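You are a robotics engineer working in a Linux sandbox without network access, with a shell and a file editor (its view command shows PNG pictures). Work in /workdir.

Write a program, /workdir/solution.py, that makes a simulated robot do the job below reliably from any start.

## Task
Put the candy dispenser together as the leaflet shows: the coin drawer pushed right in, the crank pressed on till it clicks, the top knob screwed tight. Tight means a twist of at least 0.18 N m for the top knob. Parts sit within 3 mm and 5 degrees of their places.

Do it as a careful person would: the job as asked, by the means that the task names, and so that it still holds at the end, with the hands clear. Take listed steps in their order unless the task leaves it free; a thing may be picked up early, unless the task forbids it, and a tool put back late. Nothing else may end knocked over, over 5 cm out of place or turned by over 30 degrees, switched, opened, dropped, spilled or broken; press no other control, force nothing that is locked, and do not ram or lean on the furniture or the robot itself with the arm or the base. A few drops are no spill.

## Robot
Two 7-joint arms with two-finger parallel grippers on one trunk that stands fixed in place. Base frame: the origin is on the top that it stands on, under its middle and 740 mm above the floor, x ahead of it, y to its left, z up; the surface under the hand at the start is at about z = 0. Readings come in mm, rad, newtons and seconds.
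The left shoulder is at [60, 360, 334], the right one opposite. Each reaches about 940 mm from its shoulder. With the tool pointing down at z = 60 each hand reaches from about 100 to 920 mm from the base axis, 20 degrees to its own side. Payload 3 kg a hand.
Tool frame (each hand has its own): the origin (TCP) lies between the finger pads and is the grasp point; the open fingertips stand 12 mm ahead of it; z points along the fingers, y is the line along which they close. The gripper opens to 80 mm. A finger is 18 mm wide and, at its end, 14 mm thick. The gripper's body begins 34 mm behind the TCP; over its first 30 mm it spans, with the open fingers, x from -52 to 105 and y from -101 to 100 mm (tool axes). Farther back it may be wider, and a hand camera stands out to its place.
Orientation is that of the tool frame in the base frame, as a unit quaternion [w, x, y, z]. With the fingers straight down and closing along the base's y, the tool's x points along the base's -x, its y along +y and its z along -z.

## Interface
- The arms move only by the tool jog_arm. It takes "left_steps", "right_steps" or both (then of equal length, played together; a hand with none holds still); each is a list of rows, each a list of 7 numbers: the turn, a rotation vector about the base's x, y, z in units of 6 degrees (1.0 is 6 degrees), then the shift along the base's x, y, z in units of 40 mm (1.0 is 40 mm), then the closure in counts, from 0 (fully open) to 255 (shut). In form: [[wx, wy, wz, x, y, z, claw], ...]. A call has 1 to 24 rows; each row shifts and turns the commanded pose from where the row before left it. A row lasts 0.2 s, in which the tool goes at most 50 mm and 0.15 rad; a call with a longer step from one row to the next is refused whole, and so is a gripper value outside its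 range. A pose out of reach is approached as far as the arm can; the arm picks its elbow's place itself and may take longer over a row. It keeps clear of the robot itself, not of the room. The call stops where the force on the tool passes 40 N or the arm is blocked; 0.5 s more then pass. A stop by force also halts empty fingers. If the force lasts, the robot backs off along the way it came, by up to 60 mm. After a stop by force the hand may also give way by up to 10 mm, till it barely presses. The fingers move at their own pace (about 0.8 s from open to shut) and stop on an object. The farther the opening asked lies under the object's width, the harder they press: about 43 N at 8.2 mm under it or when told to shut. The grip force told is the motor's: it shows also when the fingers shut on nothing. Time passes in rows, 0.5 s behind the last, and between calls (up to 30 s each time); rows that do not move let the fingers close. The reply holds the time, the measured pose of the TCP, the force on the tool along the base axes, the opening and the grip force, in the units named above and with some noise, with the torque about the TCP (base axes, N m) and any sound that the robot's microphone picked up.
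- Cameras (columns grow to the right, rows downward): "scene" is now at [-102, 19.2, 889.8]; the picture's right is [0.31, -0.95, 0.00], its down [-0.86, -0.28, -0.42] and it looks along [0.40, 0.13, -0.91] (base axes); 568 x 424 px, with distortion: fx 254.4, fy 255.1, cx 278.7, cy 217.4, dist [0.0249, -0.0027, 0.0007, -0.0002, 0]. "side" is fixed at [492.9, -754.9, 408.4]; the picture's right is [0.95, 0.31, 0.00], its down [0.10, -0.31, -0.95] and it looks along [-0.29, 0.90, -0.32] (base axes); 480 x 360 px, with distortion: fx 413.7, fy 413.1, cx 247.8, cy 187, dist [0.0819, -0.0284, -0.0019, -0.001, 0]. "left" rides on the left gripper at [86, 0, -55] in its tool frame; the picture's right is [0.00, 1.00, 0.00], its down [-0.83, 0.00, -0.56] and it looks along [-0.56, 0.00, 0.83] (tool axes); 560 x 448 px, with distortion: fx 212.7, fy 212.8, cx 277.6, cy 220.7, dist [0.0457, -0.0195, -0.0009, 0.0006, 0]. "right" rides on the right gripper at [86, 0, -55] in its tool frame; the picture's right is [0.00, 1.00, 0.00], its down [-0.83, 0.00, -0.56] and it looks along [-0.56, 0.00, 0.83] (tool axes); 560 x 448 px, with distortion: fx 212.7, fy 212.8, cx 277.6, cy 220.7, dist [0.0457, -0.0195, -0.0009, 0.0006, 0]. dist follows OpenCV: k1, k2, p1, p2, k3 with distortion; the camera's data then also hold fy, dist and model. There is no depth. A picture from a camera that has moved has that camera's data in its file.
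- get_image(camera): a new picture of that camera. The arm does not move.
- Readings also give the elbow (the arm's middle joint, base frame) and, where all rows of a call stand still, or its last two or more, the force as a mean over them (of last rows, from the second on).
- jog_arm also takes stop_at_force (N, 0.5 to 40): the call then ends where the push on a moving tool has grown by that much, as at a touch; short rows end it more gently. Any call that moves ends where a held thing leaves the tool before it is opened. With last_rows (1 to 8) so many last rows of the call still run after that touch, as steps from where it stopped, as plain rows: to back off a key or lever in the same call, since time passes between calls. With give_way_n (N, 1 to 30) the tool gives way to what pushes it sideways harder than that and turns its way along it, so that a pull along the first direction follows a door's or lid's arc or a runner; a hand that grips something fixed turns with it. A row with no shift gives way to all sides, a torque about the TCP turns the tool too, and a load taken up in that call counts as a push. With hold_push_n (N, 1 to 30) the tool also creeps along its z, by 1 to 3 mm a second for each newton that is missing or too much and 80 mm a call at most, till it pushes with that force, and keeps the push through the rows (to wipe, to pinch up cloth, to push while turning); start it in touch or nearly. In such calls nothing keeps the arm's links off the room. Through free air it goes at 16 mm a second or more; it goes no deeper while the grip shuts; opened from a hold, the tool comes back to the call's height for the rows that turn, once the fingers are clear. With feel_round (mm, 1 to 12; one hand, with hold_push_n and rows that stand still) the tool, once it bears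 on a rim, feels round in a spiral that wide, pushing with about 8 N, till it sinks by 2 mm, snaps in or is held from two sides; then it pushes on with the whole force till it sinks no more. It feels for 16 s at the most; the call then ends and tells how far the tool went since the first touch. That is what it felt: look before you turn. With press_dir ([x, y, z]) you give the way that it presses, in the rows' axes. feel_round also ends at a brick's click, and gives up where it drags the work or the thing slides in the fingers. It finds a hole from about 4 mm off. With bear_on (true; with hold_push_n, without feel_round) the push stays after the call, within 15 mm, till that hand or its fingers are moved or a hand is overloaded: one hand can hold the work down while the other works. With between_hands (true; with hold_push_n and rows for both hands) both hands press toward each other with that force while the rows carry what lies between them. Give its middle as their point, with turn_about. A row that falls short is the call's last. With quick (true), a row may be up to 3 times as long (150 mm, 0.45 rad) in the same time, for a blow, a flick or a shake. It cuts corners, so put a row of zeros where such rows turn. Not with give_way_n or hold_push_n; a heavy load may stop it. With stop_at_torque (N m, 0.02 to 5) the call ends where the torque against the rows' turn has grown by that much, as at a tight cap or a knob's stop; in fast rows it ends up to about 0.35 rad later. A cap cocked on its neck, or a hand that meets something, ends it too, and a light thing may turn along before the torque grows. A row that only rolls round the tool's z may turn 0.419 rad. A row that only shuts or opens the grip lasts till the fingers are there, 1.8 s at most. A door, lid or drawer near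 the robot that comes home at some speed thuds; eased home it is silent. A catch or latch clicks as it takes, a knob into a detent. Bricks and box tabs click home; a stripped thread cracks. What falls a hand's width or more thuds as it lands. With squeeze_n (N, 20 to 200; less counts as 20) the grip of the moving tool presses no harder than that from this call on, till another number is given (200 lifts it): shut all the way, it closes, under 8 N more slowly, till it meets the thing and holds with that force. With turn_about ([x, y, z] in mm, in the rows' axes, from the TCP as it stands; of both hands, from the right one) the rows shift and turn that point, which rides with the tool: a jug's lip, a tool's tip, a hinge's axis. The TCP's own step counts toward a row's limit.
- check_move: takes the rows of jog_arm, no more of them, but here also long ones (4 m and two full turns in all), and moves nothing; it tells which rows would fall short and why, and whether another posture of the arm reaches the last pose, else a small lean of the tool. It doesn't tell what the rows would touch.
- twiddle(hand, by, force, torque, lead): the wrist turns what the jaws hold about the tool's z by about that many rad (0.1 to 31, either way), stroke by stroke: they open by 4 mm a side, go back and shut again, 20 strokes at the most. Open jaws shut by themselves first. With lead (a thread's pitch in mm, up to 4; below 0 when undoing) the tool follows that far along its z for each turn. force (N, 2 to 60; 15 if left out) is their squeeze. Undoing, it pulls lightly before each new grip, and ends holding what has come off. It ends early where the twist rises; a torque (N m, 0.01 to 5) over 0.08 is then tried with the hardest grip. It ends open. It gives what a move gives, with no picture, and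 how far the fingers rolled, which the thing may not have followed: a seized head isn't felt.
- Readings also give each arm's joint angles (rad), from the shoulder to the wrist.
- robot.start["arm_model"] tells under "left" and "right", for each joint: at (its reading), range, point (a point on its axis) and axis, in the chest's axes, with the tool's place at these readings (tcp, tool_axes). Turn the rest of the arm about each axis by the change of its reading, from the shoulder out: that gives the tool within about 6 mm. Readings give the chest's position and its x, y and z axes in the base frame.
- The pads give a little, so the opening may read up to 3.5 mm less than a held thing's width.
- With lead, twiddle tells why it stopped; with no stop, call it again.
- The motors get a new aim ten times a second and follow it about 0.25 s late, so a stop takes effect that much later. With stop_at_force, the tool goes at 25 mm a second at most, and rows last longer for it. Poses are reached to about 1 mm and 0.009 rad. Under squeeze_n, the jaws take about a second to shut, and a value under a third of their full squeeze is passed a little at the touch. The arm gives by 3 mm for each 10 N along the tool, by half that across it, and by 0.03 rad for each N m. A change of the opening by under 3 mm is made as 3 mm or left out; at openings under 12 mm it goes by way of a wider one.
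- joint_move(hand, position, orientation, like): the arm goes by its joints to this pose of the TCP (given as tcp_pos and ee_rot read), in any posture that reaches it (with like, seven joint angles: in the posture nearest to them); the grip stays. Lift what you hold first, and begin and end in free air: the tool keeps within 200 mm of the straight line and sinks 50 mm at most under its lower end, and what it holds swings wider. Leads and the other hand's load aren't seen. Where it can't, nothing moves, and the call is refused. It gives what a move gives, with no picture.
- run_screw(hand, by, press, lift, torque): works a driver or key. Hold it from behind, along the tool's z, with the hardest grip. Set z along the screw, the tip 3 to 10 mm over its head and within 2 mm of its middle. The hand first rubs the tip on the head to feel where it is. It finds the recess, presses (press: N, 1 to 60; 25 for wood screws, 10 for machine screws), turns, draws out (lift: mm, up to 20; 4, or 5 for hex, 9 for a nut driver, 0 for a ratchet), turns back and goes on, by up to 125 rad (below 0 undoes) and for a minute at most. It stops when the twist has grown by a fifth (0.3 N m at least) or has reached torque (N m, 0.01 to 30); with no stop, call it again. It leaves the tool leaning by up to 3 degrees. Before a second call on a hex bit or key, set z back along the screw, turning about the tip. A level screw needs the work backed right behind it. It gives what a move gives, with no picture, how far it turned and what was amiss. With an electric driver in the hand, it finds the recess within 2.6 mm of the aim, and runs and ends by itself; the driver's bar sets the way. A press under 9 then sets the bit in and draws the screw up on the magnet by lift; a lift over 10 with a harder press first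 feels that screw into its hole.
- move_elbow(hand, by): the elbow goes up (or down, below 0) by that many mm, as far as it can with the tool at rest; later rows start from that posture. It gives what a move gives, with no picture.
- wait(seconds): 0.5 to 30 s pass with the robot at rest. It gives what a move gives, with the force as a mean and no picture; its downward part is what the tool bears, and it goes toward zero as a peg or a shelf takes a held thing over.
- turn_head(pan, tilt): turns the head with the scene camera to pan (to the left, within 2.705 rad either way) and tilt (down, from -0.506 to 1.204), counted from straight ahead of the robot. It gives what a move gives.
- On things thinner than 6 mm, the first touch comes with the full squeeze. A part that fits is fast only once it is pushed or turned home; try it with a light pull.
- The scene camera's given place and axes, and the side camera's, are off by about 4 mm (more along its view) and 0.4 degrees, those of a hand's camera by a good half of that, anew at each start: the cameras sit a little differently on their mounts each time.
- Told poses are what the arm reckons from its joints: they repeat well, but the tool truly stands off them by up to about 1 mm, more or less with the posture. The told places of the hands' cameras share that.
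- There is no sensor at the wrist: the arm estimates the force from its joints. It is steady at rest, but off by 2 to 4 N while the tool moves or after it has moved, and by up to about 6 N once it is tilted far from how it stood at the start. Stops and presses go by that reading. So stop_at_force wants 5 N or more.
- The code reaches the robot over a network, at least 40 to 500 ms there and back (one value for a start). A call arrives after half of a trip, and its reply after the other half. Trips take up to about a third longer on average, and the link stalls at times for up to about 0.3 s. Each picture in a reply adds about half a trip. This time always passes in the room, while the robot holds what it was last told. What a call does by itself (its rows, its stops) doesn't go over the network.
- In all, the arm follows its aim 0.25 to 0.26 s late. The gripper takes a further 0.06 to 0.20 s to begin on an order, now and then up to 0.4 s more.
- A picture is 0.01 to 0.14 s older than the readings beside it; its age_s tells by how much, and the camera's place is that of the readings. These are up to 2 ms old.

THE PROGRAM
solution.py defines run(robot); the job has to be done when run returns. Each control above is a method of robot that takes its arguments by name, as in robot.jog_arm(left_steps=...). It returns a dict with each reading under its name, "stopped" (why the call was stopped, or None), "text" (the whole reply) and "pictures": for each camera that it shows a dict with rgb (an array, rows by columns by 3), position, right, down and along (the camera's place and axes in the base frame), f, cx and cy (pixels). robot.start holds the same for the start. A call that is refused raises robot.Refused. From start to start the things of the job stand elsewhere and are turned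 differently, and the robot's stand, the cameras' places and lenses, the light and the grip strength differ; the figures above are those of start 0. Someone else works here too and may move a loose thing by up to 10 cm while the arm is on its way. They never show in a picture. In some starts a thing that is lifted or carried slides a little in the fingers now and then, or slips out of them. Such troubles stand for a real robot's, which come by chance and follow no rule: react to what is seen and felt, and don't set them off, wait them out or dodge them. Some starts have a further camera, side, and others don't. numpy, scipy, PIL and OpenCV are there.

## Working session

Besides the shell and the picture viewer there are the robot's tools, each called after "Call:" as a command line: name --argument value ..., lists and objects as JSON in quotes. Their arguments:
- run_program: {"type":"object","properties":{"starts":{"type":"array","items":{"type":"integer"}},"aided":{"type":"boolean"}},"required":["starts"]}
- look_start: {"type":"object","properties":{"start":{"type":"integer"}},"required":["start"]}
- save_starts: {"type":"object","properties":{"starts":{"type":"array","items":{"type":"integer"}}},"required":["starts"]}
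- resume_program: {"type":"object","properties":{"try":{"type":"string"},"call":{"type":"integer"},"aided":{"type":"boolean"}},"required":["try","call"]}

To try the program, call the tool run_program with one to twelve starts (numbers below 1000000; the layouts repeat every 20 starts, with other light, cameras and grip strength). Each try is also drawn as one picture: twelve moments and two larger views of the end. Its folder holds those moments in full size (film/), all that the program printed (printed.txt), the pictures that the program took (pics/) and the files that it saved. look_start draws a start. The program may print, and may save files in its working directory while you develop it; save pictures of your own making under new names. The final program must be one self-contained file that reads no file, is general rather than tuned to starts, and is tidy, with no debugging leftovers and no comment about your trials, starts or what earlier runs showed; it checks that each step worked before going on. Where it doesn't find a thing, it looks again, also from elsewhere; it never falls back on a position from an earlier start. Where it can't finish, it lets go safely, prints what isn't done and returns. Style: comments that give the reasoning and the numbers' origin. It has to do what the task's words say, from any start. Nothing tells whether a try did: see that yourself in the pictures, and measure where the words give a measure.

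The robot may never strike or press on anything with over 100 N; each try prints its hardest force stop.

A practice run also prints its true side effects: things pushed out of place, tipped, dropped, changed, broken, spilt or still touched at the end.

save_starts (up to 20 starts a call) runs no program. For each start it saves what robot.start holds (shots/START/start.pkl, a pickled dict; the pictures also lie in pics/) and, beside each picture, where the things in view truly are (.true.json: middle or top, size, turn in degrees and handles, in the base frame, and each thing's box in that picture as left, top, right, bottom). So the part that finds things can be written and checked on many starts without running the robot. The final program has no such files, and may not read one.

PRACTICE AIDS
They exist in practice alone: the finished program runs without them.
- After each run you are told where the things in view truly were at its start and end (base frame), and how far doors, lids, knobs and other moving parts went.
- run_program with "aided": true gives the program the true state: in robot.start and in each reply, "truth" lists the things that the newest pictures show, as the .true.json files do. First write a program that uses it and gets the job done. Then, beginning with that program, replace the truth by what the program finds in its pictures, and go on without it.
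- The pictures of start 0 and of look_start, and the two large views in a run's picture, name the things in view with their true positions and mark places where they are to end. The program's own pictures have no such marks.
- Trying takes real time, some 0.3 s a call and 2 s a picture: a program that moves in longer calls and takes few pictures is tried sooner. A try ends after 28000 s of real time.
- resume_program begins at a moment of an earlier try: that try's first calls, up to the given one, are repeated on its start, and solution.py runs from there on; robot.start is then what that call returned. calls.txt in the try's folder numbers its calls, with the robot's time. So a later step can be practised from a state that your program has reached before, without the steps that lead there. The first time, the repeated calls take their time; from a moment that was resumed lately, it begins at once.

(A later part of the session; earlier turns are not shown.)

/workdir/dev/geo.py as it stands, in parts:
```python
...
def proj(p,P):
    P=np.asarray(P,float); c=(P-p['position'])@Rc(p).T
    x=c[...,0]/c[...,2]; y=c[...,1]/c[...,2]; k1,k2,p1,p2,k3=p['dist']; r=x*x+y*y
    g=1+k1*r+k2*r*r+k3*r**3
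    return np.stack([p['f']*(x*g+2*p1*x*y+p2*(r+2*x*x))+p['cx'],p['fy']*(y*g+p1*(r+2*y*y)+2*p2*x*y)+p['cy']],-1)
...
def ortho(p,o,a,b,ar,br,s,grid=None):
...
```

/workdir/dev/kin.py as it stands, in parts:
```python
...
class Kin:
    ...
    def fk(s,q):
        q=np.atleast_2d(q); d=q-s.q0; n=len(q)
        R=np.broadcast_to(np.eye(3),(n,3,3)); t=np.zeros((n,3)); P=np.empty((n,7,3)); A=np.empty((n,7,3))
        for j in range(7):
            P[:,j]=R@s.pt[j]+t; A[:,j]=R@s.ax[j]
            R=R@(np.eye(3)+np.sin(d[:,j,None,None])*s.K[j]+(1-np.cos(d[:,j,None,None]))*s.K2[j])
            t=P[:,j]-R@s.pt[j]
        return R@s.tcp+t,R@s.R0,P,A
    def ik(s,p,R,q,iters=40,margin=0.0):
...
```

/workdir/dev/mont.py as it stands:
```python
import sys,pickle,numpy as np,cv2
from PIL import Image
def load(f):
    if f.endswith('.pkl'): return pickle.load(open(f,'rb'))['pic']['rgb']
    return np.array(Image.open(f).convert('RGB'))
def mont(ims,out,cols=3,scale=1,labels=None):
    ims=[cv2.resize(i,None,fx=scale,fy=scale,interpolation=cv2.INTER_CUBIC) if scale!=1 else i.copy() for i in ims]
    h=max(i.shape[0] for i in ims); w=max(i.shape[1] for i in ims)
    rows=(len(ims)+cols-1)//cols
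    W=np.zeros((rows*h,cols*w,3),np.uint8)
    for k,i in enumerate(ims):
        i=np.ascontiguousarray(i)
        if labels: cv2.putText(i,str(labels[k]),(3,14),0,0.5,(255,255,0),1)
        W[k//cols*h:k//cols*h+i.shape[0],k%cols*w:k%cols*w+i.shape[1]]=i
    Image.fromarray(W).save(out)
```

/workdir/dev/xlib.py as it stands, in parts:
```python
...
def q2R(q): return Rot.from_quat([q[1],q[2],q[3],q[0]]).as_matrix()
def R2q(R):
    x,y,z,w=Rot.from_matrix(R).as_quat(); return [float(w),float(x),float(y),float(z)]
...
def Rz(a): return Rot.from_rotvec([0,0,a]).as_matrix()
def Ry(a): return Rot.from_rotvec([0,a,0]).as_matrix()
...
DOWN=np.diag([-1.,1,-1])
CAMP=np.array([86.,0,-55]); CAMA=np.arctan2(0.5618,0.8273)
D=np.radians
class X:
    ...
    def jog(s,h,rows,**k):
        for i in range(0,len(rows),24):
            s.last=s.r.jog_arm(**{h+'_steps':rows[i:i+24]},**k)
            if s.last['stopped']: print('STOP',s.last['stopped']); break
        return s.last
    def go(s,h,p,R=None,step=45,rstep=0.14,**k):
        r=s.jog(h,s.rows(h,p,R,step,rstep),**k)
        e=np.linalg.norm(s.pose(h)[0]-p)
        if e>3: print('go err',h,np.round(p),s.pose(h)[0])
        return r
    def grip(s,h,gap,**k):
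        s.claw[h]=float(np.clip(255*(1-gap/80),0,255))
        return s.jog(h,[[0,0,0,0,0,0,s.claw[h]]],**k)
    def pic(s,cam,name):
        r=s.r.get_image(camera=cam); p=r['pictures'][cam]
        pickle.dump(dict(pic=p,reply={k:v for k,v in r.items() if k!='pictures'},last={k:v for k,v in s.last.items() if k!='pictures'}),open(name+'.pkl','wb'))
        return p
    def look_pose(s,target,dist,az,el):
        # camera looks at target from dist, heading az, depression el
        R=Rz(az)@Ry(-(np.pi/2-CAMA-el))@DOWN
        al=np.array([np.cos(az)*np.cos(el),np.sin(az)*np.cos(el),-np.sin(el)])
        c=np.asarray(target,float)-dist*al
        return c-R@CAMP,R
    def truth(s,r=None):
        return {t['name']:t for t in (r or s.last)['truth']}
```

View /workdir/pics/m1.png

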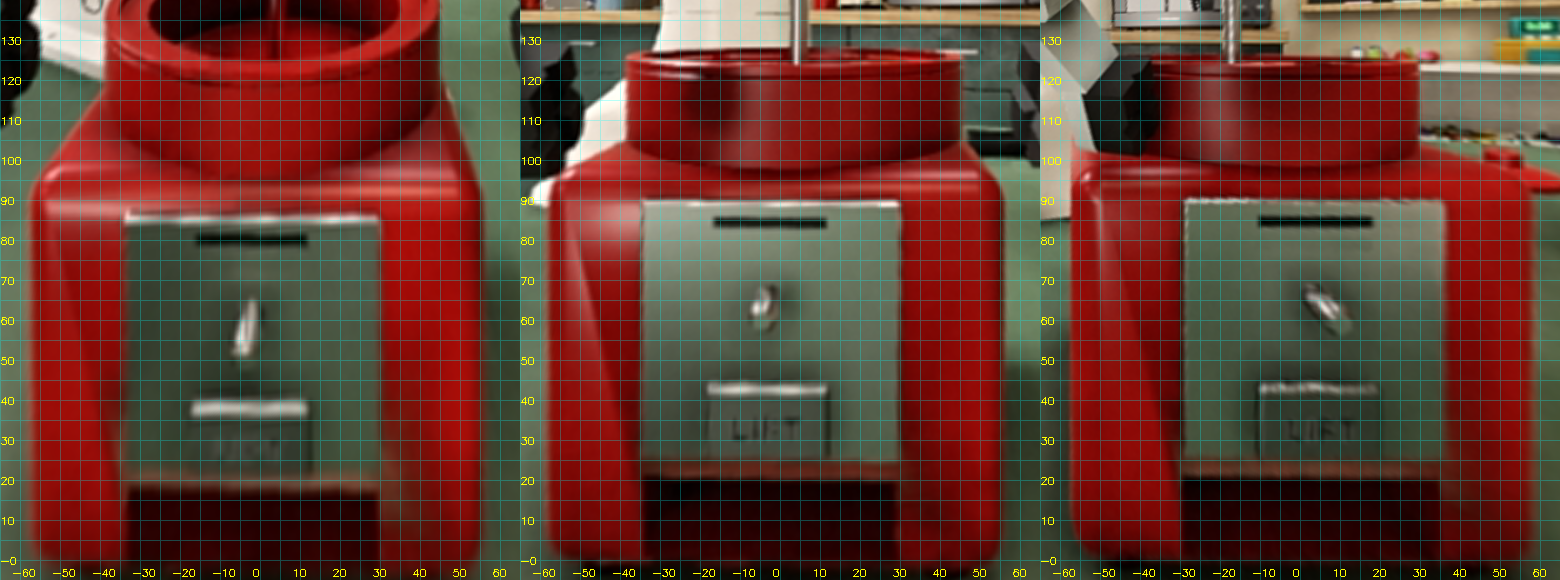

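View /workdir/pics/m2.png

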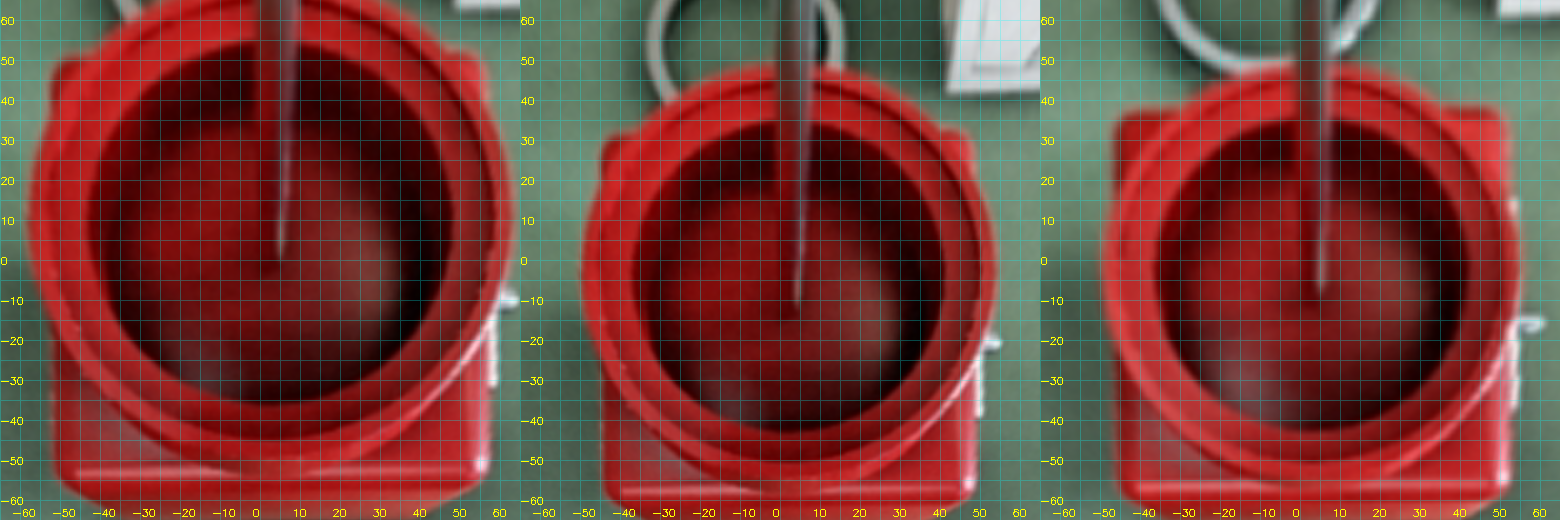

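```bash
cd /workdir; python3 -c "
import sys; sys.path.insert(0,'dev')
from mont import *; from geo import *; from xlib import *
np.set_printoptions(precision=2,suppress=True,linewidth=200)
ims=[];acc=[]
for i in range(20):
    st=pickle.load(open(f'shots/{i}/start.pkl','rb'))
    for h in ('left','right'):
        p=st['pictures'][h]; R=q2R(st[h+'_ee_rot'])
        if i<8: print(i,h,(p['position']-st[h+'_tcp_pos'])@R,np.array(p['along'])@R,p['f'],p['fy'],p['cx'],p['cy'],p['dist'],p['rgb'].shape)
        q=dict(p); q['position']=np.array([86.,0,-55]); q['right']=[0,1,0]; q['down']=[-0.8273,0,-0.5618]; q['along']=[-0.5618,0,0.8273]
        im=ortho(q,[9,0,0],[0,1,0],[0,0,-1],(-75,75),(-18,40),0.2)
        acc.append(im)
        if i in(0,3,7,12): ims.append(ortho(q,[9,0,0],[0,1,0],[0,0,-1],(-75,75),(-18,40),0.2,5))
mont(ims,'pics/m1.png',2)
"
```

```text
0 left [ 86.6    0.47 -54.9 ] [-0.56 -0.    0.83] 212.7 212.8 277.6 220.7 [ 0.05 -0.02 -0.    0.    0.  ] (448, 560, 3)
0 right [ 85.   -0.4 -54.4] [-0.56  0.    0.83] 212.7 212.8 277.6 220.7 [ 0.05 -0.02 -0.    0.    0.  ] (448, 560, 3)
1 left [ 86.1    0.74 -54.6 ] [-0.56  0.    0.83] 212.7 212.8 277.6 220.7 [ 0.05 -0.02 -0.    0.    0.  ] (448, 560, 3)
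1 right [ 85.3  -0.7 -54.5] [-0.56  0.    0.83] 212.7 212.8 277.6 220.7 [ 0.05 -0.02 -0.    0.    0.  ] (448, 560, 3)
2 left [ 86.59  -0.41 -54.67] [-0.56 -0.    0.83] 212.7 212.8 277.6 220.7 [ 0.05 -0.02 -0.    0.    0.  ] (448, 560, 3)
2 right [ 84.7   0.3 -54.7] [-0.56 -0.    0.83] 212.7 212.8 277.6 220.7 [ 0.05 -0.02 -0.    0.    0.  ] (448, 560, 3)
3 left [ 84.5  -0.3 -54.8] [-0.56  0.    0.83] 212.7 212.8 277.6 220.7 [ 0.05 -0.02 -0.    0.    0.  ] (448, 560, 3)
3 right [ 86.39   0.1  -54.57] [-0.56  0.    0.83] 212.7 212.8 277.6 220.7 [ 0.05 -0.02 -0.    0.    0.  ] (448, 560, 3)
4 left [ 86.3   0.4 -54.7] [-0.56  0.    0.83] 212.7 212.8 277.6 220.7 [ 0.05 -0.02 -0.    0.    0.  ] (448, 560, 3)
4 right [ 85.     0.14 -54.3 ] [-0.56 -0.    0.83] 212.7 212.8 277.6 220.7 [ 0.05 -0.02 -0.    0.    0.  ] (448, 560, 3)
5 left [ 84.59   0.97 -54.14] [-0.56 -0.    0.83] 212.7 212.8 277.6 220.7 [ 0.05 -0.02 -0.    0.    0.  ] (448, 560, 3)
5 right [ 86.1  -0.8 -54.2] [-0.56  0.    0.83] 212.7 212.8 277.6 220.7 [ 0.05 -0.02 -0.    0.    0.  ] (448, 560, 3)
6 left [ 85.    -0.17 -54.7 ] [-0.56  0.    0.83] 212.7 212.8 277.6 220.7 [ 0.05 -0.02 -0.    0.    0.  ] (448, 560, 3)
6 right [ 85.9   0.1 -54.6] [-0.56  0.    0.83] 212.7 212.8 277.6 220.7 [ 0.05 -0.02 -0.    0.    0.  ] (448, 560, 3)
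7 left [ 84.7   0.4 -54.6] [-0.56  0.    0.83] 212.7 212.8 277.6 220.7 [ 0.05 -0.02 -0.    0.    0.  ] (448, 560, 3)
7 right [ 86.22   0.01 -54.16] [-0.56  0.    0.83] 212.7 212.8 277.6 220.7 [ 0.05 -0.02 -0.    0.    0.  ] (448, 560, 3)
```

View /workdir/pics/m1.png

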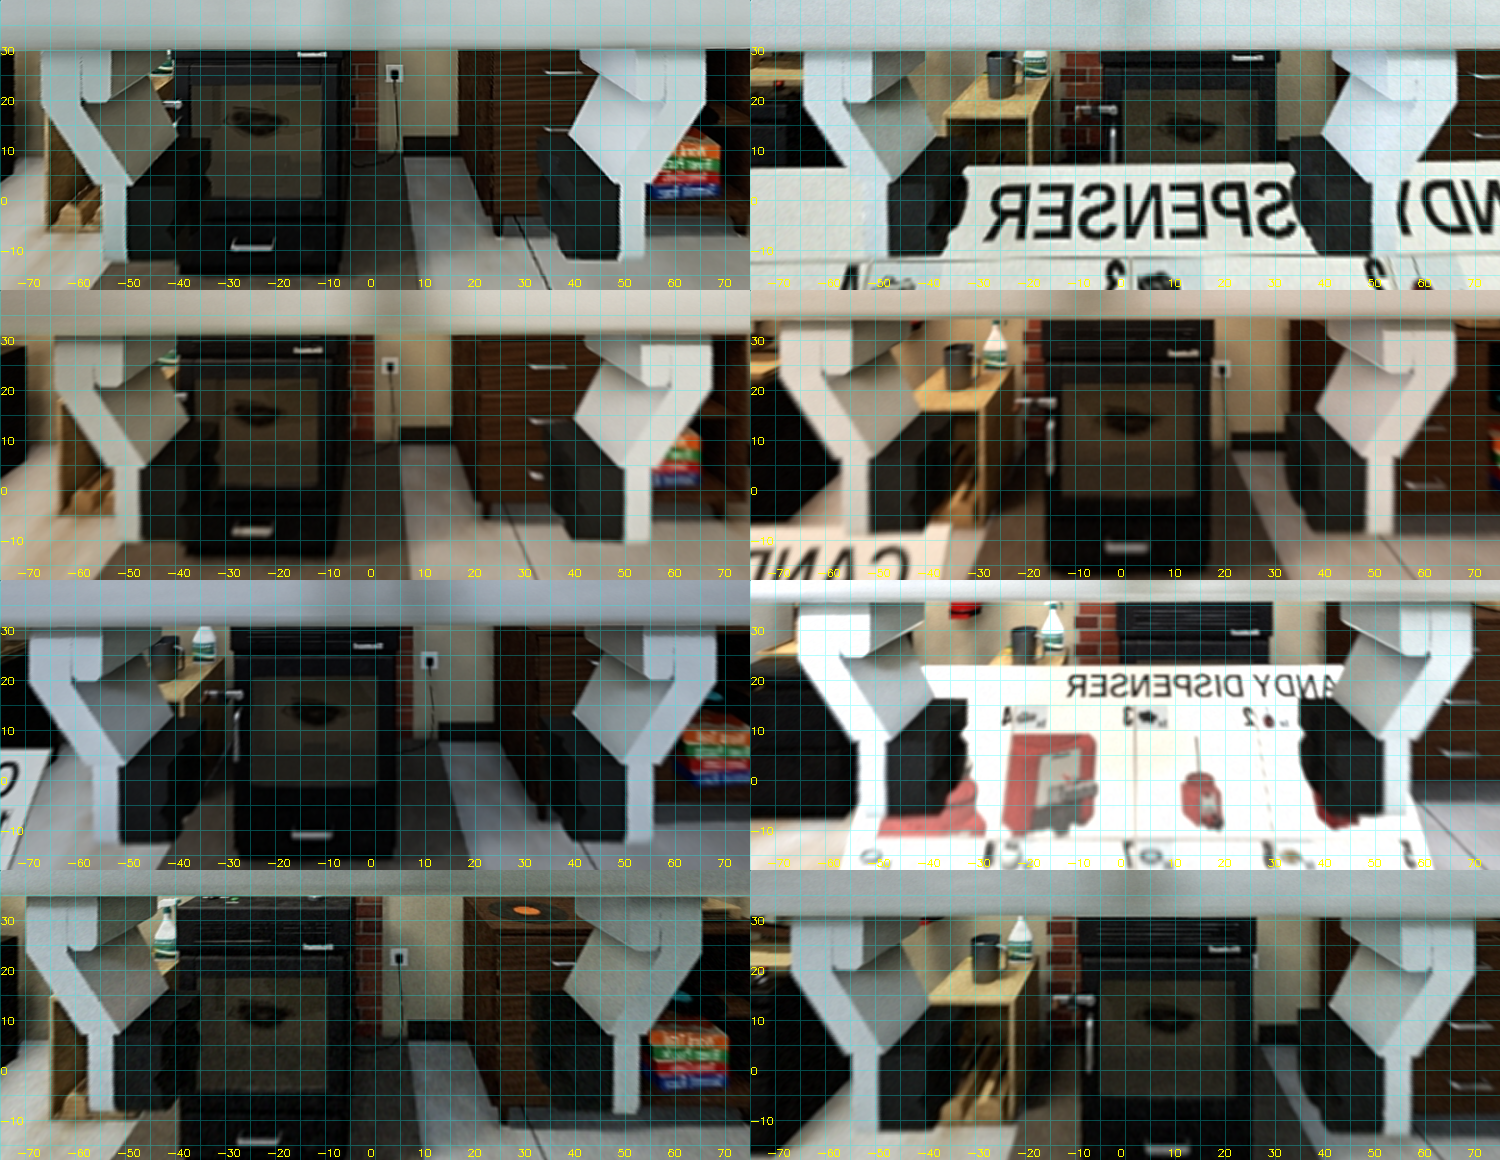

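```bash
cd /workdir; cat > dev/e6.py <<'EOF'
def run(robot):
    x=X(robot); T=x.truth(robot.start)
    rng=np.random.default_rng(1)
    c=np.array(T['leaflet']['centre'],float)
    x.go('left',[400,450,450],DOWN)
    for h in ('right','left'):
        if h=='left':
            x.go('right',[400,-450,450],DOWN); x.go('left',[350,200,450],DOWN)
        k=Kin(robot.start,h)
        n=0
        while n<22:
            p,R=x.look_pose(c+[0,rng.uniform(-100,100),0],rng.uniform(300,420),D(rng.uniform(-40,40)),D(rng.uniform(35,85)))
            roll=Rot.from_rotvec((R@[-0.56,0,0.83])*D(rng.uniform(-50,50))).as_matrix()
            cam=p+R@CAMP; R=roll@R; p=cam-R@CAMP
            pts=np.array([[a,b,z] for a in(-52,105) for b in(-100,100) for z in (-34,)]+[[0,0,12]])@R.T+p
            if pts[:,2].min()<300: continue
            rows=x.rows(h,p,R)
            if len(rows)>24 or 'would fall short' in robot.check_move(**{h+'_steps':rows})['text']: continue
            x.go(h,p,R); x.last=robot.wait(seconds=1); x.pic(h,f'{h}_{n:02d}'); n+=1
        for g in (50,25,8):
            x.grip(h,g); x.last=robot.wait(seconds=1); x.pic(h,f'g{h}_{g}')
        x.grip(h,80)
EOF
cat dev/xlib.py dev/kin.py dev/e6.py > solution.py
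```

```text
(no output)
```

Call:
run_program --starts '[3]' --aided true

```text
start 3: the program ran to its end; ended at 196 s after 209 calls; force stops 0; side effects: none; picture: runs/008_start3/film.png
truly, at the start (base frame, mm): candy dispenser base middle [202.0, 175.0, 134.0], turned 30.0 degrees; dispensing wheel middle [200.0, 322.0, 11.0], turned 5.0 degrees; guard plate middle [371.0, 90.0, 9.0], turned -128.0 degrees; globe gasket middle [147.0, 20.0, 5.0], turned -13.0 degrees; dispenser globe middle [463.0, 273.0, 53.0], turned -91.0 degrees; top ring middle [337.0, -142.0, 6.0], turned 37.0 degrees; dispenser dome middle [406.0, 436.0, 14.0], turned 154.0 degrees; coin drawer middle [164.0, 571.0, 11.0], turned 47.0 degrees; dispenser crank middle [75.0, -180.0, 9.0], turned 104.0 degrees; top knob middle [190.0, -196.0, 13.0], turned -113.0 degrees; leaflet middle [548.0, -196.0, 133.0], turned -91.0 degrees
truly, at the end (base frame, mm): candy dispenser base middle [202.0, 175.0, 134.0], turned 30.0 degrees; dispensing wheel middle [200.0, 322.0, 11.0], turned 5.0 degrees; guard plate middle [371.0, 90.0, 9.0], turned -128.0 degrees; globe gasket middle [147.0, 20.0, 5.0], turned -13.0 degrees; dispenser globe middle [463.0, 273.0, 53.0], turned -91.0 degrees; top ring middle [337.0, -142.0, 6.0], turned 37.0 degrees; dispenser dome middle [406.0, 436.0, 14.0], turned 154.0 degrees; coin drawer middle [164.0, 571.0, 11.0], turned 47.0 degrees; dispenser crank middle [75.0, -180.0, 9.0], turned 104.0 degrees; top knob middle [190.0, -196.0, 13.0], turned -113.0 degrees; leaflet middle [548.0, -196.0, 133.0], turned -91.0 degrees
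```

```bash
cd /workdir; cat > dev/ba.py <<'EOF'
import sys,glob; sys.path.insert(0,'dev')
from mont import *; from geo import *; from xlib import *; from kin import *
from scipy.optimize import least_squares
np.set_printoptions(precision=2,suppress=True,linewidth=200)
d='runs/008_start3/'
V=[(h,L(f)) for h in('right','left') for f in sorted(glob.glob(d+h+'_*.pkl'))]
yaw=D(-1); o=np.array([548,-196,133.]); a=Rz(yaw)@[0,-1,0]; b=Rz(yaw)@[np.cos(D(55)),0,np.sin(D(55))]
s=0.8
ims=[cv2.cvtColor(ortho(v['pic'],o,a,b,(-215,215),(-165,165),s),cv2.COLOR_RGB2GRAY) for h,v in V]
def nrm(g):
    g=np.log(g.astype(np.float32)+10); g=g-cv2.GaussianBlur(g,(0,0),8); return np.clip(128+g*150,0,255).astype(np.uint8)
ims=[nrm(i) for i in ims]
med=np.median(ims,0).astype(np.uint8)
pts=cv2.goodFeaturesToTrack(med,150,0.05,14,blockSize=9,mask=cv2.rectangle(np.zeros_like(med),(25,25),(med.shape[1]-25,med.shape[0]-25),1,-1))
obs=[]
for k,(h,v) in enumerate(V):
    q,st,er=cv2.calcOpticalFlowPyrLK(med,ims[k],pts,None,winSize=(21,21),maxLevel=2)
    H,inl=cv2.findHomography(pts,q,cv2.RANSAC,0.7)
    ok=inl.ravel()>0
    P=o+(-215+q[:,0,0]*s)[:,None]*a+(165-q[:,0,1]*s)[:,None]*b
    obs.append((np.where(ok)[0],proj(v['pic'],P)[ok]))
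uv0=np.c_[-215+pts[:,0,0]*s,165-pts[:,0,1]*s]
print([len(o_[0]) for o_ in obs])
RM=np.array([[0,1,0],[-0.8273,0,-0.5618],[-0.5618,0,0.8273]])
def cam(v,e,mode):
    p=dict(v['pic']); R=Rc(p); Rt=R.T@RM
    pos=p['position'] if mode==0 else np.array(v['last'][v['h']+'_tcp_pos'])+Rt@CAMP
    p['position']=pos+Rt@e[:3]; R=(Rt@Rot.from_rotvec(e[3:]/100).as_matrix()@RM.T).T
    p['right'],p['down'],p['along']=R; return p
for h,v in V: v['h']=h
def pts3(x):
    Rp=Rot.from_rotvec(x[12:15]/100).as_matrix(); uv=uv0+x[18:].reshape(-1,2)
    return o+x[15:18]+uv[:,:1]*(Rp@a)+uv[:,1:]*(Rp@b)
for mode in (0,1):
    def res(x):
        P=pts3(x); r=[(proj(cam(v,x[:6] if h=='right' else x[6:12],mode),P[i])-u).ravel() for (h,v),(i,u) in zip(V,obs)]
        return np.concatenate(r+[x[18:]*0.01])
    x=least_squares(res,np.zeros(18+2*len(uv0)),max_nfev=6).x
    print('mode',mode,'rms',res(x).std(),x[:18])
    P=pts3(x); out=[]
    for (h,v),(i,u) in zip(V,obs):
        c=cam(v,x[:6] if h=='right' else x[6:12],mode)
        def r2(e):
            c2=dict(c); c2['position']=c['position']+e; return (proj(c2,P[i])-u).ravel()
        f=least_squares(r2,np.zeros(3))
        Rt=Rc(v['pic']).T@RM
        dd=v['pic']['position']-Rt@CAMP-v['last'][h+'_tcp_pos']
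        out.append(f.x)
        if mode==0: print(h,f.x,f.fun.std().round(2),'cam-tcp',dd,np.array(v['last'][h+'_tcp_pos']).round(),np.degrees(Rot.from_matrix(Rt@q2R(v['last'][h+'_ee_rot']).T).as_rotvec()))
    print(np.std(out,0))
    np.save(f'dev/ba{mode}.npy',x[:18])
EOF
python3 dev/ba.py | awk 'NR<16 || NR>44'
```

```text
[9, 7, 7, 8, 9, 7, 8, 8, 8, 7, 8, 10, 9, 10, 10, 9, 7, 7, 7, 8, 9, 10, 8, 7, 8, 7, 8, 7, 8, 8, 10, 8, 7, 7, 8, 7, 10, 11, 8, 8, 7, 7, 6, 7]
mode 0 rms 1.6930986480440928 [ 1.02 -0.45 -4.45 -0.48  0.16  0.11  4.18  3.62 -6.79  1.04  0.43  1.13 -1.13 -3.18 -0.64 -6.86 -0.43 11.11]
right [ 1.41 -5.65 -9.39] 1.54 cam-tcp [-0.62  0.15 -0.45] [ 550. -179.  456.] [ 0.   -0.08  0.06]
right [-2.78 -1.13  5.65] 0.5 cam-tcp [-0.48  0.2  -0.44] [ 436. -167.  416.] [-0.03 -0.09  0.08]
right [-0.72  5.19  7.06] 0.59 cam-tcp [-0.11  0.11 -0.83] [ 516. -123.  404.] [-0.01 -0.06  0.03]
right [-3.2  -0.74  4.96] 2.51 cam-tcp [-0.16  0.47 -0.45] [ 421. -171.  316.] [ 0.05 -0.18  0.1 ]
right [2.45 2.58 4.34] 0.55 cam-tcp [-0.32 -0.33 -0.93] [ 550. -176.  375.] [-0.03 -0.16  0.1 ]
right [ 3.43  0.33 -5.62] 1.03 cam-tcp [-0.16 -0.11 -0.28] [ 368. -124.  338.] [-0.08 -0.2   0.07]
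right [0.4  0.27 1.48] 0.44 cam-tcp [-0.35  0.33 -0.57] [ 526. -205.  356.] [ 0.01 -0.1   0.03]
right [-0.69  1.3  -1.91] 1.31 cam-tcp [-0.42  0.36 -0.38] [460. -88. 327.] [ 0.03 -0.11  0.11]
right [ 0.07  0.12 -1.03] 0.47 cam-tcp [-0.32  0.2  -0.35] [ 371. -214.  385.] [ 0.06 -0.05  0.04]
right [-7.35  0.75  9.24] 1.77 cam-tcp [-0.42  0.42 -0.51] [ 392. -274.  338.] [-0.01 -0.12 -0.03]
right [-0.34  4.91 13.68] 0.72 cam-tcp [-0.24  0.09 -0.43] [ 517. -124.  432.] [-0.09 -0.06  0.07]
right [ 0.4  -3.99 -1.39] 1.2 cam-tcp [-0.53  0.18 -0.56] [ 529. -288.  444.] [-0.02 -0.08  0.07]
right [ 0.35 -0.78 -0.07] 0.44 cam-tcp [-0.45  0.05 -0.15] [ 518. -269.  339.] [-0.06 -0.08 -0.01]
left [-4.31 -3.5   6.14] 1.28 cam-tcp [ 1.33  0.13 -0.08] [ 327. -292.  365.] [-0.   -0.1   0.15]
left [-0.27 -1.55  2.89] 0.65 cam-tcp [ 1.37  0.31 -0.29] [ 479. -185.  343.] [-0.06 -0.15  0.11]
[2.37 2.36 6.21]
mode 1 rms 1.6924489860539327 [ 1.44 -0.38 -4.23 -0.49  0.21  0.11  3.34  3.55 -6.9   1.05  0.4   1.12 -1.16 -3.12 -0.66 -7.21 -0.43 11.18]
[2.35 2.35 6.22]
```

```bash
cd /workdir; cat > /tmp/p.py <<'EOF'
import sys,glob; sys.path.insert(0,'dev')
from mont import *; from geo import *; from xlib import *
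d='runs/008_start3/'
V=[L(f) for f in sorted(glob.glob(d+'right_*.pkl'))][:10]
yaw=D(-1); a=Rz(yaw)@[0,-1,0]
best=[]
for ang in range(50,72,2):
  for dx in range(-40,20,3):
    o=np.array([548+dx,-196,133.]); b=Rz(yaw)@[np.cos(D(ang)),0,np.sin(D(ang))]
    ims=np.array([np.log(10+ortho(v['pic'],o,a,b,(-190,190),(-130,130),3).mean(2)) for v in V])
    ims-=ims.mean((1,2),keepdims=True)
    best.append((ims.mean(0).std(),ang,dx))
print(sorted(best)[-4:])
EOF
python3 /tmp/p.py
```

```text
[(np.float64(0.3079808782778735), 60, -25), (np.float64(0.30853836941714025), 62, -22), (np.float64(0.30899092773304604), 62, -25), (np.float64(0.31104969163111773), 60, -22)]
```

```bash
cd /workdir; sed -i 's/o=np.array(\[548,-196,133.\])/o=np.array([525,-196,133.])/; s/D(55)/D(61)/g; s/(-165,165)/(-150,150)/; s/(165-/(150-/; s/,165-/,150-/' dev/ba.py; python3 dev/ba.py | awk 'NR<16 || NR>40'
```

```text
[39, 53, 54, 40, 47, 46, 48, 43, 53, 44, 54, 32, 47, 51, 42, 38, 45, 45, 45, 45, 46, 43, 46, 29, 51, 35, 45, 47, 40, 38, 41, 55, 53, 32, 48, 38, 43, 53, 40, 38, 49, 36, 40, 39]
mode 0 rms 0.2114789126569203 [-0.92  1.2   1.18 -0.23 -0.09 -0.02  1.85 -0.15 -2.08  0.2   0.15  0.79  0.02  1.41 -0.1   0.91  0.34 -0.65]
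right [0.13 0.21 0.07] 0.15 cam-tcp [-0.62  0.15 -0.45] [ 550. -179.  456.] [ 0.   -0.08  0.06]
right [ 0.05 -0.09 -0.43] 0.09 cam-tcp [-0.48  0.2  -0.44] [ 436. -167.  416.] [-0.03 -0.09  0.08]
right [-0.02  0.26  0.18] 0.13 cam-tcp [-0.11  0.11 -0.83] [ 516. -123.  404.] [-0.01 -0.06  0.03]
right [ 0.45 -0.68 -0.45] 0.11 cam-tcp [-0.16  0.47 -0.45] [ 421. -171.  316.] [ 0.05 -0.18  0.1 ]
right [0.18 0.45 0.43] 0.15 cam-tcp [-0.32 -0.33 -0.93] [ 550. -176.  375.] [-0.03 -0.16  0.1 ]
right [ 0.38 -0.2  -0.59] 0.09 cam-tcp [-0.16 -0.11 -0.28] [ 368. -124.  338.] [-0.08 -0.2   0.07]
right [0.11 0.14 0.02] 0.1 cam-tcp [-0.35  0.33 -0.57] [ 526. -205.  356.] [ 0.01 -0.1   0.03]
right [ 0.26 -0.69  0.08] 0.09 cam-tcp [-0.42  0.36 -0.38] [460. -88. 327.] [ 0.03 -0.11  0.11]
right [ 0.47 -0.17 -0.62] 0.1 cam-tcp [-0.32  0.2  -0.35] [ 371. -214.  385.] [ 0.06 -0.05  0.04]
right [ 0.55 -0.18 -0.23] 0.09 cam-tcp [-0.42  0.42 -0.51] [ 392. -274.  338.] [-0.01 -0.12 -0.03]
right [-0.1   0.18  0.04] 0.14 cam-tcp [-0.24  0.09 -0.43] [ 517. -124.  432.] [-0.09 -0.06  0.07]
right [0.15 0.13 0.44] 0.15 cam-tcp [-0.53  0.18 -0.56] [ 529. -288.  444.] [-0.02 -0.08  0.07]
right [ 0.28  0.15 -0.18] 0.11 cam-tcp [-0.45  0.05 -0.15] [ 518. -269.  339.] [-0.06 -0.08 -0.01]
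left [-0.15 -0.33  0.23] 0.13 cam-tcp [ 1.47  0.21 -0.46] [ 497. -219.  374.] [ 0.05 -0.07  0.1 ]
left [-0.17  0.02  0.48] 0.14 cam-tcp [ 1.48  0.16 -0.24] [ 507. -148.  342.] [ 0.03 -0.15  0.05]
left [-0.51 -0.38 -0.1 ] 0.08 cam-tcp [ 1.81 -0.3   0.14] [ 317. -165.  344.] [-0.04 -0.05  0.01]
left [0.03 0.29 0.11] 0.1 cam-tcp [ 1.22  0.41 -0.28] [ 519. -292.  352.] [-0.04 -0.09  0.12]
left [ 0.43  0.11 -0.32] 0.1 cam-tcp [ 1.33  0.13 -0.08] [ 327. -292.  365.] [-0.   -0.1   0.15]
left [-0.04  0.27  0.01] 0.1 cam-tcp [ 1.37  0.31 -0.29] [ 479. -185.  343.] [-0.06 -0.15  0.11]
[0.27 0.29 0.33]
mode 1 rms 0.18341783683459942 [-0.5   1.15  1.63 -0.16 -0.12 -0.19  0.46  0.07 -2.72  0.3   0.33  0.84 -0.08  1.44 -0.05  0.62  0.32 -0.45]
[0.2  0.27 0.28]
```

```bash
cd /workdir; cat > /tmp/p.py <<'EOF'
import sys,glob; sys.path.insert(0,'dev')
from mont import *; from geo import *; from xlib import *
d='runs/008_start3/'; x=np.load('dev/ba1.npy')
RM=np.array([[0,1,0],[-0.8273,0,-0.5618],[-0.5618,0,0.8273]])
ims=[]
for f in ('g%s_50','g%s_8'):
  for h,e in(('right',x[:6]),('left',x[6:12])):
    v=L(d+f%h); q=dict(v['pic']); q['position']=CAMP+e[:3]; q['right'],q['down'],q['along']=(Rot.from_rotvec(e[3:]/100).as_matrix()@RM.T).T
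    g=v['last'][h+'_finger_gap']; print(g)
    ims.append(ortho(q,[9,g/2,0],[0,1,0],[0,0,-1],(-10,32),(-16,34),0.1,2))
    ims.append(ortho(q,[9,-g/2,0],[0,-1,0],[0,0,-1],(-10,32),(-16,34),0.1,2))
mont(ims,'pics/m1.png',4)
EOF
python3 /tmp/p.py
```

```text
50.0
50.0
8.0
8.0
```

View /workdir/pics/m1.png

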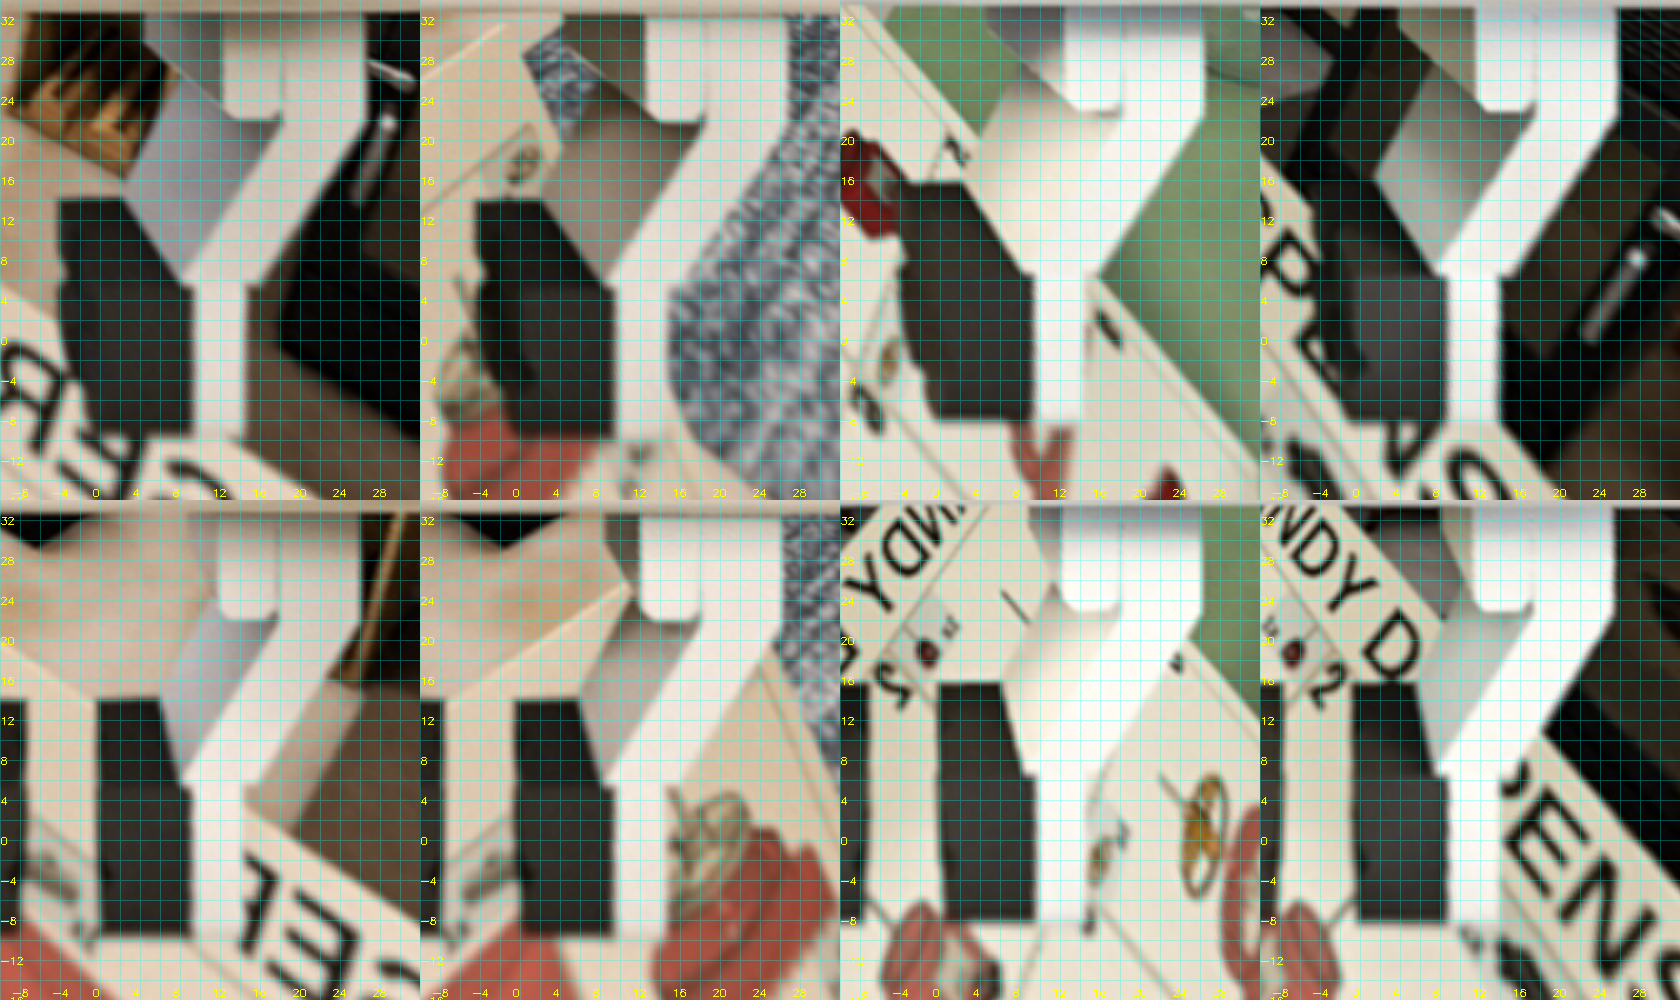

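```bash
cd /workdir; cat > /tmp/p.py <<'EOF'
import sys,glob; sys.path.insert(0,'dev')
from mont import *; from geo import *; from xlib import *; from kin import *
np.set_printoptions(precision=2,suppress=True,linewidth=200)
d='runs/008_start3/'; st=pickle.load(open('shots/3/start.pkl','rb'))
for h in ('right','left'):
  k=Kin(st,h); V=[L(f)['last'] for f in sorted(glob.glob(d+h+'_*.pkl'))]
  for a,b in list(zip(V,V[1:]))[:11]:
    q=np.array(a[h+'_joint angles']); p0,R0=np.array(a[h+'_tcp_pos']),q2R(a[h+'_ee_rot']); p1,R1=np.array(b[h+'_tcp_pos']),q2R(b[h+'_ee_rot'])
    w=Rot.from_matrix(R1@R0.T).as_rotvec()
    for s in np.linspace(0,1,21)[1:]:
        q,e=k.ik(p0+s*(p1-p0),Rot.from_rotvec(w*s).as_matrix()@R0,q); q=q[0]
    print(h,np.array(b[h+'_joint angles']),np.array(b[h+'_joint angles'])-q, (k.fk(q)[2][0,3]-b[h+'_elbow']).round())
EOF
python3 /tmp/p.py
cat > dev/e7.py <<'EOF'
def run(robot):
    x=X(robot); np.set_printoptions(precision=2,suppress=True,linewidth=200)
    x.go('left',[400,450,450],DOWN)
    h='right'; k=Kin(robot.start,h)
    def jm(p,R,seed):
        q,e=k.ik(np.array(p,float),R,seed,80,0.1); t=x.last['clock']
        try: x.last=robot.joint_move(hand=h,position=list(p),orientation=R2q(R),like=q[0].tolist())
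        except robot.Refused as ex: print('REFUSED',ex); return
        print('want',q[0],e,'got',np.array(x.last[h+'_joint angles']),x.last[h+'_tcp_pos'],x.last['clock']-t,x.last['stopped'])
        for i in range(2):
            x.jog(h,[[0]*7]*5); print('  still',np.array(x.last[h+'_joint angles']))
        x.go(h,np.array(p)+[0,0,-30]); x.go(h,np.array(p)); print('  jog',np.array(x.last[h+'_joint angles']))
    jm([350,-300,420],DOWN,[0,0,0,2.2,0,1,0]); print(x.last['text'])
    jm([350,-300,420],DOWN,[1.2,-0.5,-1.2,2.2,0,1,0])
    jm([350,-300,420],Rz(D(180))@DOWN,[0,0,0,2.2,0,1,-3])
    jm([330,-50,400],Rz(D(-90))@Ry(D(45))@DOWN,[0.5,0.5,0.5,2.2,0,1,-2])
    jm([330,-50,400],Rz(D(-90))@Ry(D(45))@DOWN,[-0.3,0.8,1.2,2.2,0,1,2])
    jm([100,-180,400],Rz(D(90))@DOWN,[1.2,0,0,2.6,0,1,0])
    jm([330,-600,380],Rz(D(0))@Ry(D(45))@DOWN,[-0.7,0,0,2.6,0,1,0])
EOF
cat dev/xlib.py dev/kin.py dev/e7.py > solution.py
```

```text
right [ 0.55 -0.28  0.07  2.14 -0.32  1.55  0.08] [-0.01 -0.    0.01  0.    0.    0.   -0.  ] [ 1. -1. -0.]
right [ 0.46  0.08 -0.    1.73  0.04  1.67  0.38] [-0.01  0.    0.01 -0.   -0.    0.    0.  ] [ 0. -0.  0.]
right [ 0.52 -0.41  0.07  2.56 -0.34  1.02  0.59] [ 0.03  0.   -0.03  0.   -0.01  0.    0.01] [-2.  3. -0.]
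right [ 0.37  0.02 -0.18  1.95  0.48  1.42  0.86] [-0.02  0.    0.01  0.    0.   -0.   -0.  ] [-1.  0. -0.]
right [ 0.42 -0.78  0.32  2.93  0.36  0.42  1.38] [ 0.01  0.   -0.01  0.   -0.02 -0.    0.01] [-1.  2. -0.]
right [ 0.48 -0.01 -0.21  1.98  0.14  1.46  0.24] [-0.01  0.    0.01  0.    0.    0.    0.  ] [0. 0. 0.]
right [ 0.68 -0.08  0.05  2.17 -0.38  1.26  0.19] [-0.01 -0.    0.01  0.    0.   -0.   -0.  ] [ 1. -0. -0.]
right [ 0.52 -0.88 -0.17  2.77  0.15  0.96  0.67] [ 0.02 -0.   -0.01  0.   -0.01 -0.    0.01] [-1.  4.  0.]
right [ 0.53 -0.87 -0.42  2.85  0.03  0.86  0.26] [ 0.01 -0.   -0.01  0.   -0.01 -0.    0.01] [0. 2. 1.]
right [ 0.71  0.12 -0.26  1.61  0.04  1.8   0.38] [-0.02  0.    0.02 -0.   -0.    0.    0.  ] [-0.  0.  0.]
right [ 0.56 -0.03 -0.34  1.77 -0.14  1.77 -0.33] [-0.02  0.    0.02 -0.    0.    0.    0.  ] [ 0. -1.  0.]
left [-1.3  -0.4   2.1   1.84  0.56  0.95  0.42] [-0.01  0.    0.01 -0.   -0.   -0.    0.  ] [-2. -1.  0.]
left [-1.71 -0.69  2.14  1.16  0.79  1.67  1.15] [ 0.01 -0.01 -0.03 -0.    0.02  0.01 -0.01] [1. 2. 2.]
left [-1.11 -0.46  2.05  1.78  0.31  0.96  0.46] [-0.03  0.03  0.04  0.   -0.04 -0.01  0.02] [-6. -4. -2.]
left [-1.07 -0.41  1.82  1.9   0.66  0.92  1.39] [ 0.  0. -0. -0. -0.  0.  0.] [-1. -0. -0.]
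left [-1.77 -0.53  2.13  1.45  0.81  1.65  0.67] [ 0.01 -0.01 -0.01  0.    0.01  0.01 -0.01] [1. 2. 1.]
left [-1.17 -0.52  2.06  1.72  0.07  1.23  0.29] [-0.01  0.01  0.02  0.   -0.01 -0.    0.01] [-2. -2. -1.]
left [-1.18 -0.43  1.96  1.76  0.47  1.13  1.02] [-0.01  0.01  0.01  0.   -0.02 -0.    0.01] [-2. -2. -1.]
left [-2.23 -1.04  2.42  0.55  1.03  1.92  1.01] [ 0.   -0.01 -0.02 -0.01  0.02  0.01 -0.  ] [-1.  0.  0.]
left [-1.85 -0.69  2.1   1.25  1.01  1.78  0.76] [ 0.07 -0.07 -0.15 -0.01  0.1   0.06 -0.03] [ 5. 14. 10.]
left [-1.38 -0.43  1.85  1.68  0.87  1.42  0.89] [-0.01  0.01  0.01  0.   -0.01 -0.01  0.01] [-1. -2. -2.]
left [-0.74 -0.61  1.66  2.05  0.77  0.73  0.89] [ 0.  0. -0.  0. -0. -0.  0.] [-0. -0. -0.]
```

Call:
run_program --starts '[6]'

```text
start 6: the program ran to its end; ended at 68 s after 36 calls; force stops 0; side effects: none; picture: runs/009_start6/film.png
truly, at the start (base frame, mm): candy dispenser base middle [330.0, -2.0, 134.0], turned 1.0 degrees; dispensing wheel middle [141.0, -73.0, 11.0], turned 64.0 degrees; guard plate middle [298.0, -438.0, 9.0], turned 171.0 degrees; globe gasket middle [384.0, -301.0, 5.0], turned -19.0 degrees; dispenser globe middle [199.0, 156.0, 53.0], turned 155.0 degrees; top ring middle [476.0, 19.0, 6.0], turned 19.0 degrees; dispenser dome middle [418.0, 368.0, 14.0], turned -49.0 degrees; coin drawer middle [198.0, 449.0, 11.0], turned -158.0 degrees; dispenser crank middle [226.0, -242.0, 9.0], turned 22.0 degrees; top knob middle [230.0, -135.0, 13.0], turned -139.0 degrees; leaflet middle [566.0, -272.0, 133.0], turned -88.0 degrees
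truly, at the end (base frame, mm): candy dispenser base middle [330.0, -2.0, 134.0], turned 1.0 degrees; dispensing wheel middle [141.0, -73.0, 11.0], turned 64.0 degrees; guard plate middle [298.0, -438.0, 9.0], turned 171.0 degrees; globe gasket middle [384.0, -301.0, 5.0], turned -19.0 degrees; dispenser globe middle [199.0, 156.0, 53.0], turned 155.0 degrees; top ring middle [476.0, 19.0, 6.0], turned 19.0 degrees; dispenser dome middle [418.0, 368.0, 14.0], turned -49.0 degrees; coin drawer middle [198.0, 449.0, 11.0], turned -158.0 degrees; dispenser crank middle [226.0, -242.0, 9.0], turned 22.0 degrees; top knob middle [230.0, -135.0, 13.0], turned -139.0 degrees
 0.0, -2.2]
left_moment: [-0.13, 0.09, -0.04]
left_finger_gap: 80.0
left_grip_force: 0.1
left_joint angles: [-0.042, -0.67, -0.161, 2.381, -0.099, 1.424, -0.155]
left_elbow: [-72.7, 368.0, 632.0]
right_tcp_pos: [349.6, -300.1, 420.5]
right_ee_rot: [0.0, 0.0, 1.0, 0.0]
right_wrist_force: [0.0, -0.6, -0.5]
right_moment: [0.0, 0.16, 0.07]
right_finger_gap: 80.0
right_grip_force: 0.0
right_joint angles: [0.096, -0.859, 0.079, 2.576, 0.061, 1.421, 0.138]
right_elbow: [-125.1, -371.0, 603.1]
right joints allow a turn about the tool's z of: [2.967, -4.887]
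chest position: [-0.1, -0.1, 334.1]
chest axes: [[1.0, 0.0, 0.0], [0.0, 1.0, 0.0], [0.0, 0.0, 1.0]]
head pan, tilt: [0.04, 1.138]
want [ 0.6  -0.9  -0.28  2.57 -0.22  1.45  0.45] [0.] got [ 0.62 -0.9  -0.3   2.57 -0.23  1.45  0.46] [349.7, -300.0, 420.3] 1.6999999999999993 None
  still [ 0.62 -0.9  -0.3   2.57 -0.23  1.45  0.46]
  still [ 0.62 -0.9  -0.3   2.57 -0.23  1.45  0.46]
  jog [ 0.62 -0.9  -0.3   2.57 -0.24  1.45  0.47]
want [ 0.1  -0.86  0.08  2.58  0.06  1.42 -3.  ] [0.] got [ 0.07 -0.86  0.1   2.58  0.07  1.42 -3.01] [349.7, -300.0, 420.1] 5.499999999999998 None
  still [ 0.07 -0.86  0.1   2.58  0.07  1.42 -3.01]
  still [ 0.07 -0.86  0.1   2.58  0.07  1.42 -3.01]
  jog [ 0.07 -0.86  0.09  2.57  0.07  1.42 -3.01]
want [ 1.65 -1.11 -0.94  2.76 -0.55  0.6  -3.55] [0.] got [ 1.65 -1.11 -0.94  2.76 -0.55  0.61 -3.54] [329.7, -49.5, 400.5] 3.400000000000002 None
  still [ 1.65 -1.11 -0.94  2.76 -0.55  0.61 -3.54]
  still [ 1.65 -1.11 -0.94  2.76 -0.55  0.61 -3.54]
  jog [ 1.74 -1.23 -1.01  2.74 -0.75  0.69 -3.4 ]
want [-2.02  0.77  2.76  2.77  0.51  0.59  1.98] [0.01] got [-2.    0.78  2.75  2.77  0.49  0.59  2.  ] [330.5, -49.4, 400.1] 8.299999999999997 None
  still [-2.    0.78  2.74  2.77  0.49  0.59  2.  ]
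  still [-2.    0.78  2.74  2.77  0.49  0.59  2.  ]
  jog [-2.01  0.78  2.75  2.77  0.49  0.6   2.  ]
want [ 1.32 -1.29  0.02  2.8   0.02  1.64 -0.24] [0.] got [ 1.29 -1.29  0.03  2.8   0.03  1.64 -0.26] [100.2, -180.3, 400.1] 7.100000000000001 None
  still [ 1.29 -1.29  0.03  2.8   0.03  1.64 -0.26]
  still [ 1.29 -1.29  0.03  2.8   0.03  1.64 -0.26]
  jog [ 1.29 -1.29  0.04  2.8   0.04  1.64 -0.27]
want [-0.6  -0.17  0.09  2.15 -0.36  1.85 -0.49] [0.] got [-0.56 -0.17  0.05  2.15 -0.36  1.86 -0.48] [329.9, -600.4, 379.7] 3.8999999999999986 None
  still [-0.56 -0.17  0.05  2.15 -0.36  1.86 -0.48]
  still [-0.56 -0.17  0.05  2.15 -0.36  1.86 -0.48]
  jog [-0.55 -0.17  0.04  2.15 -0.36  1.86 -0.48]
```

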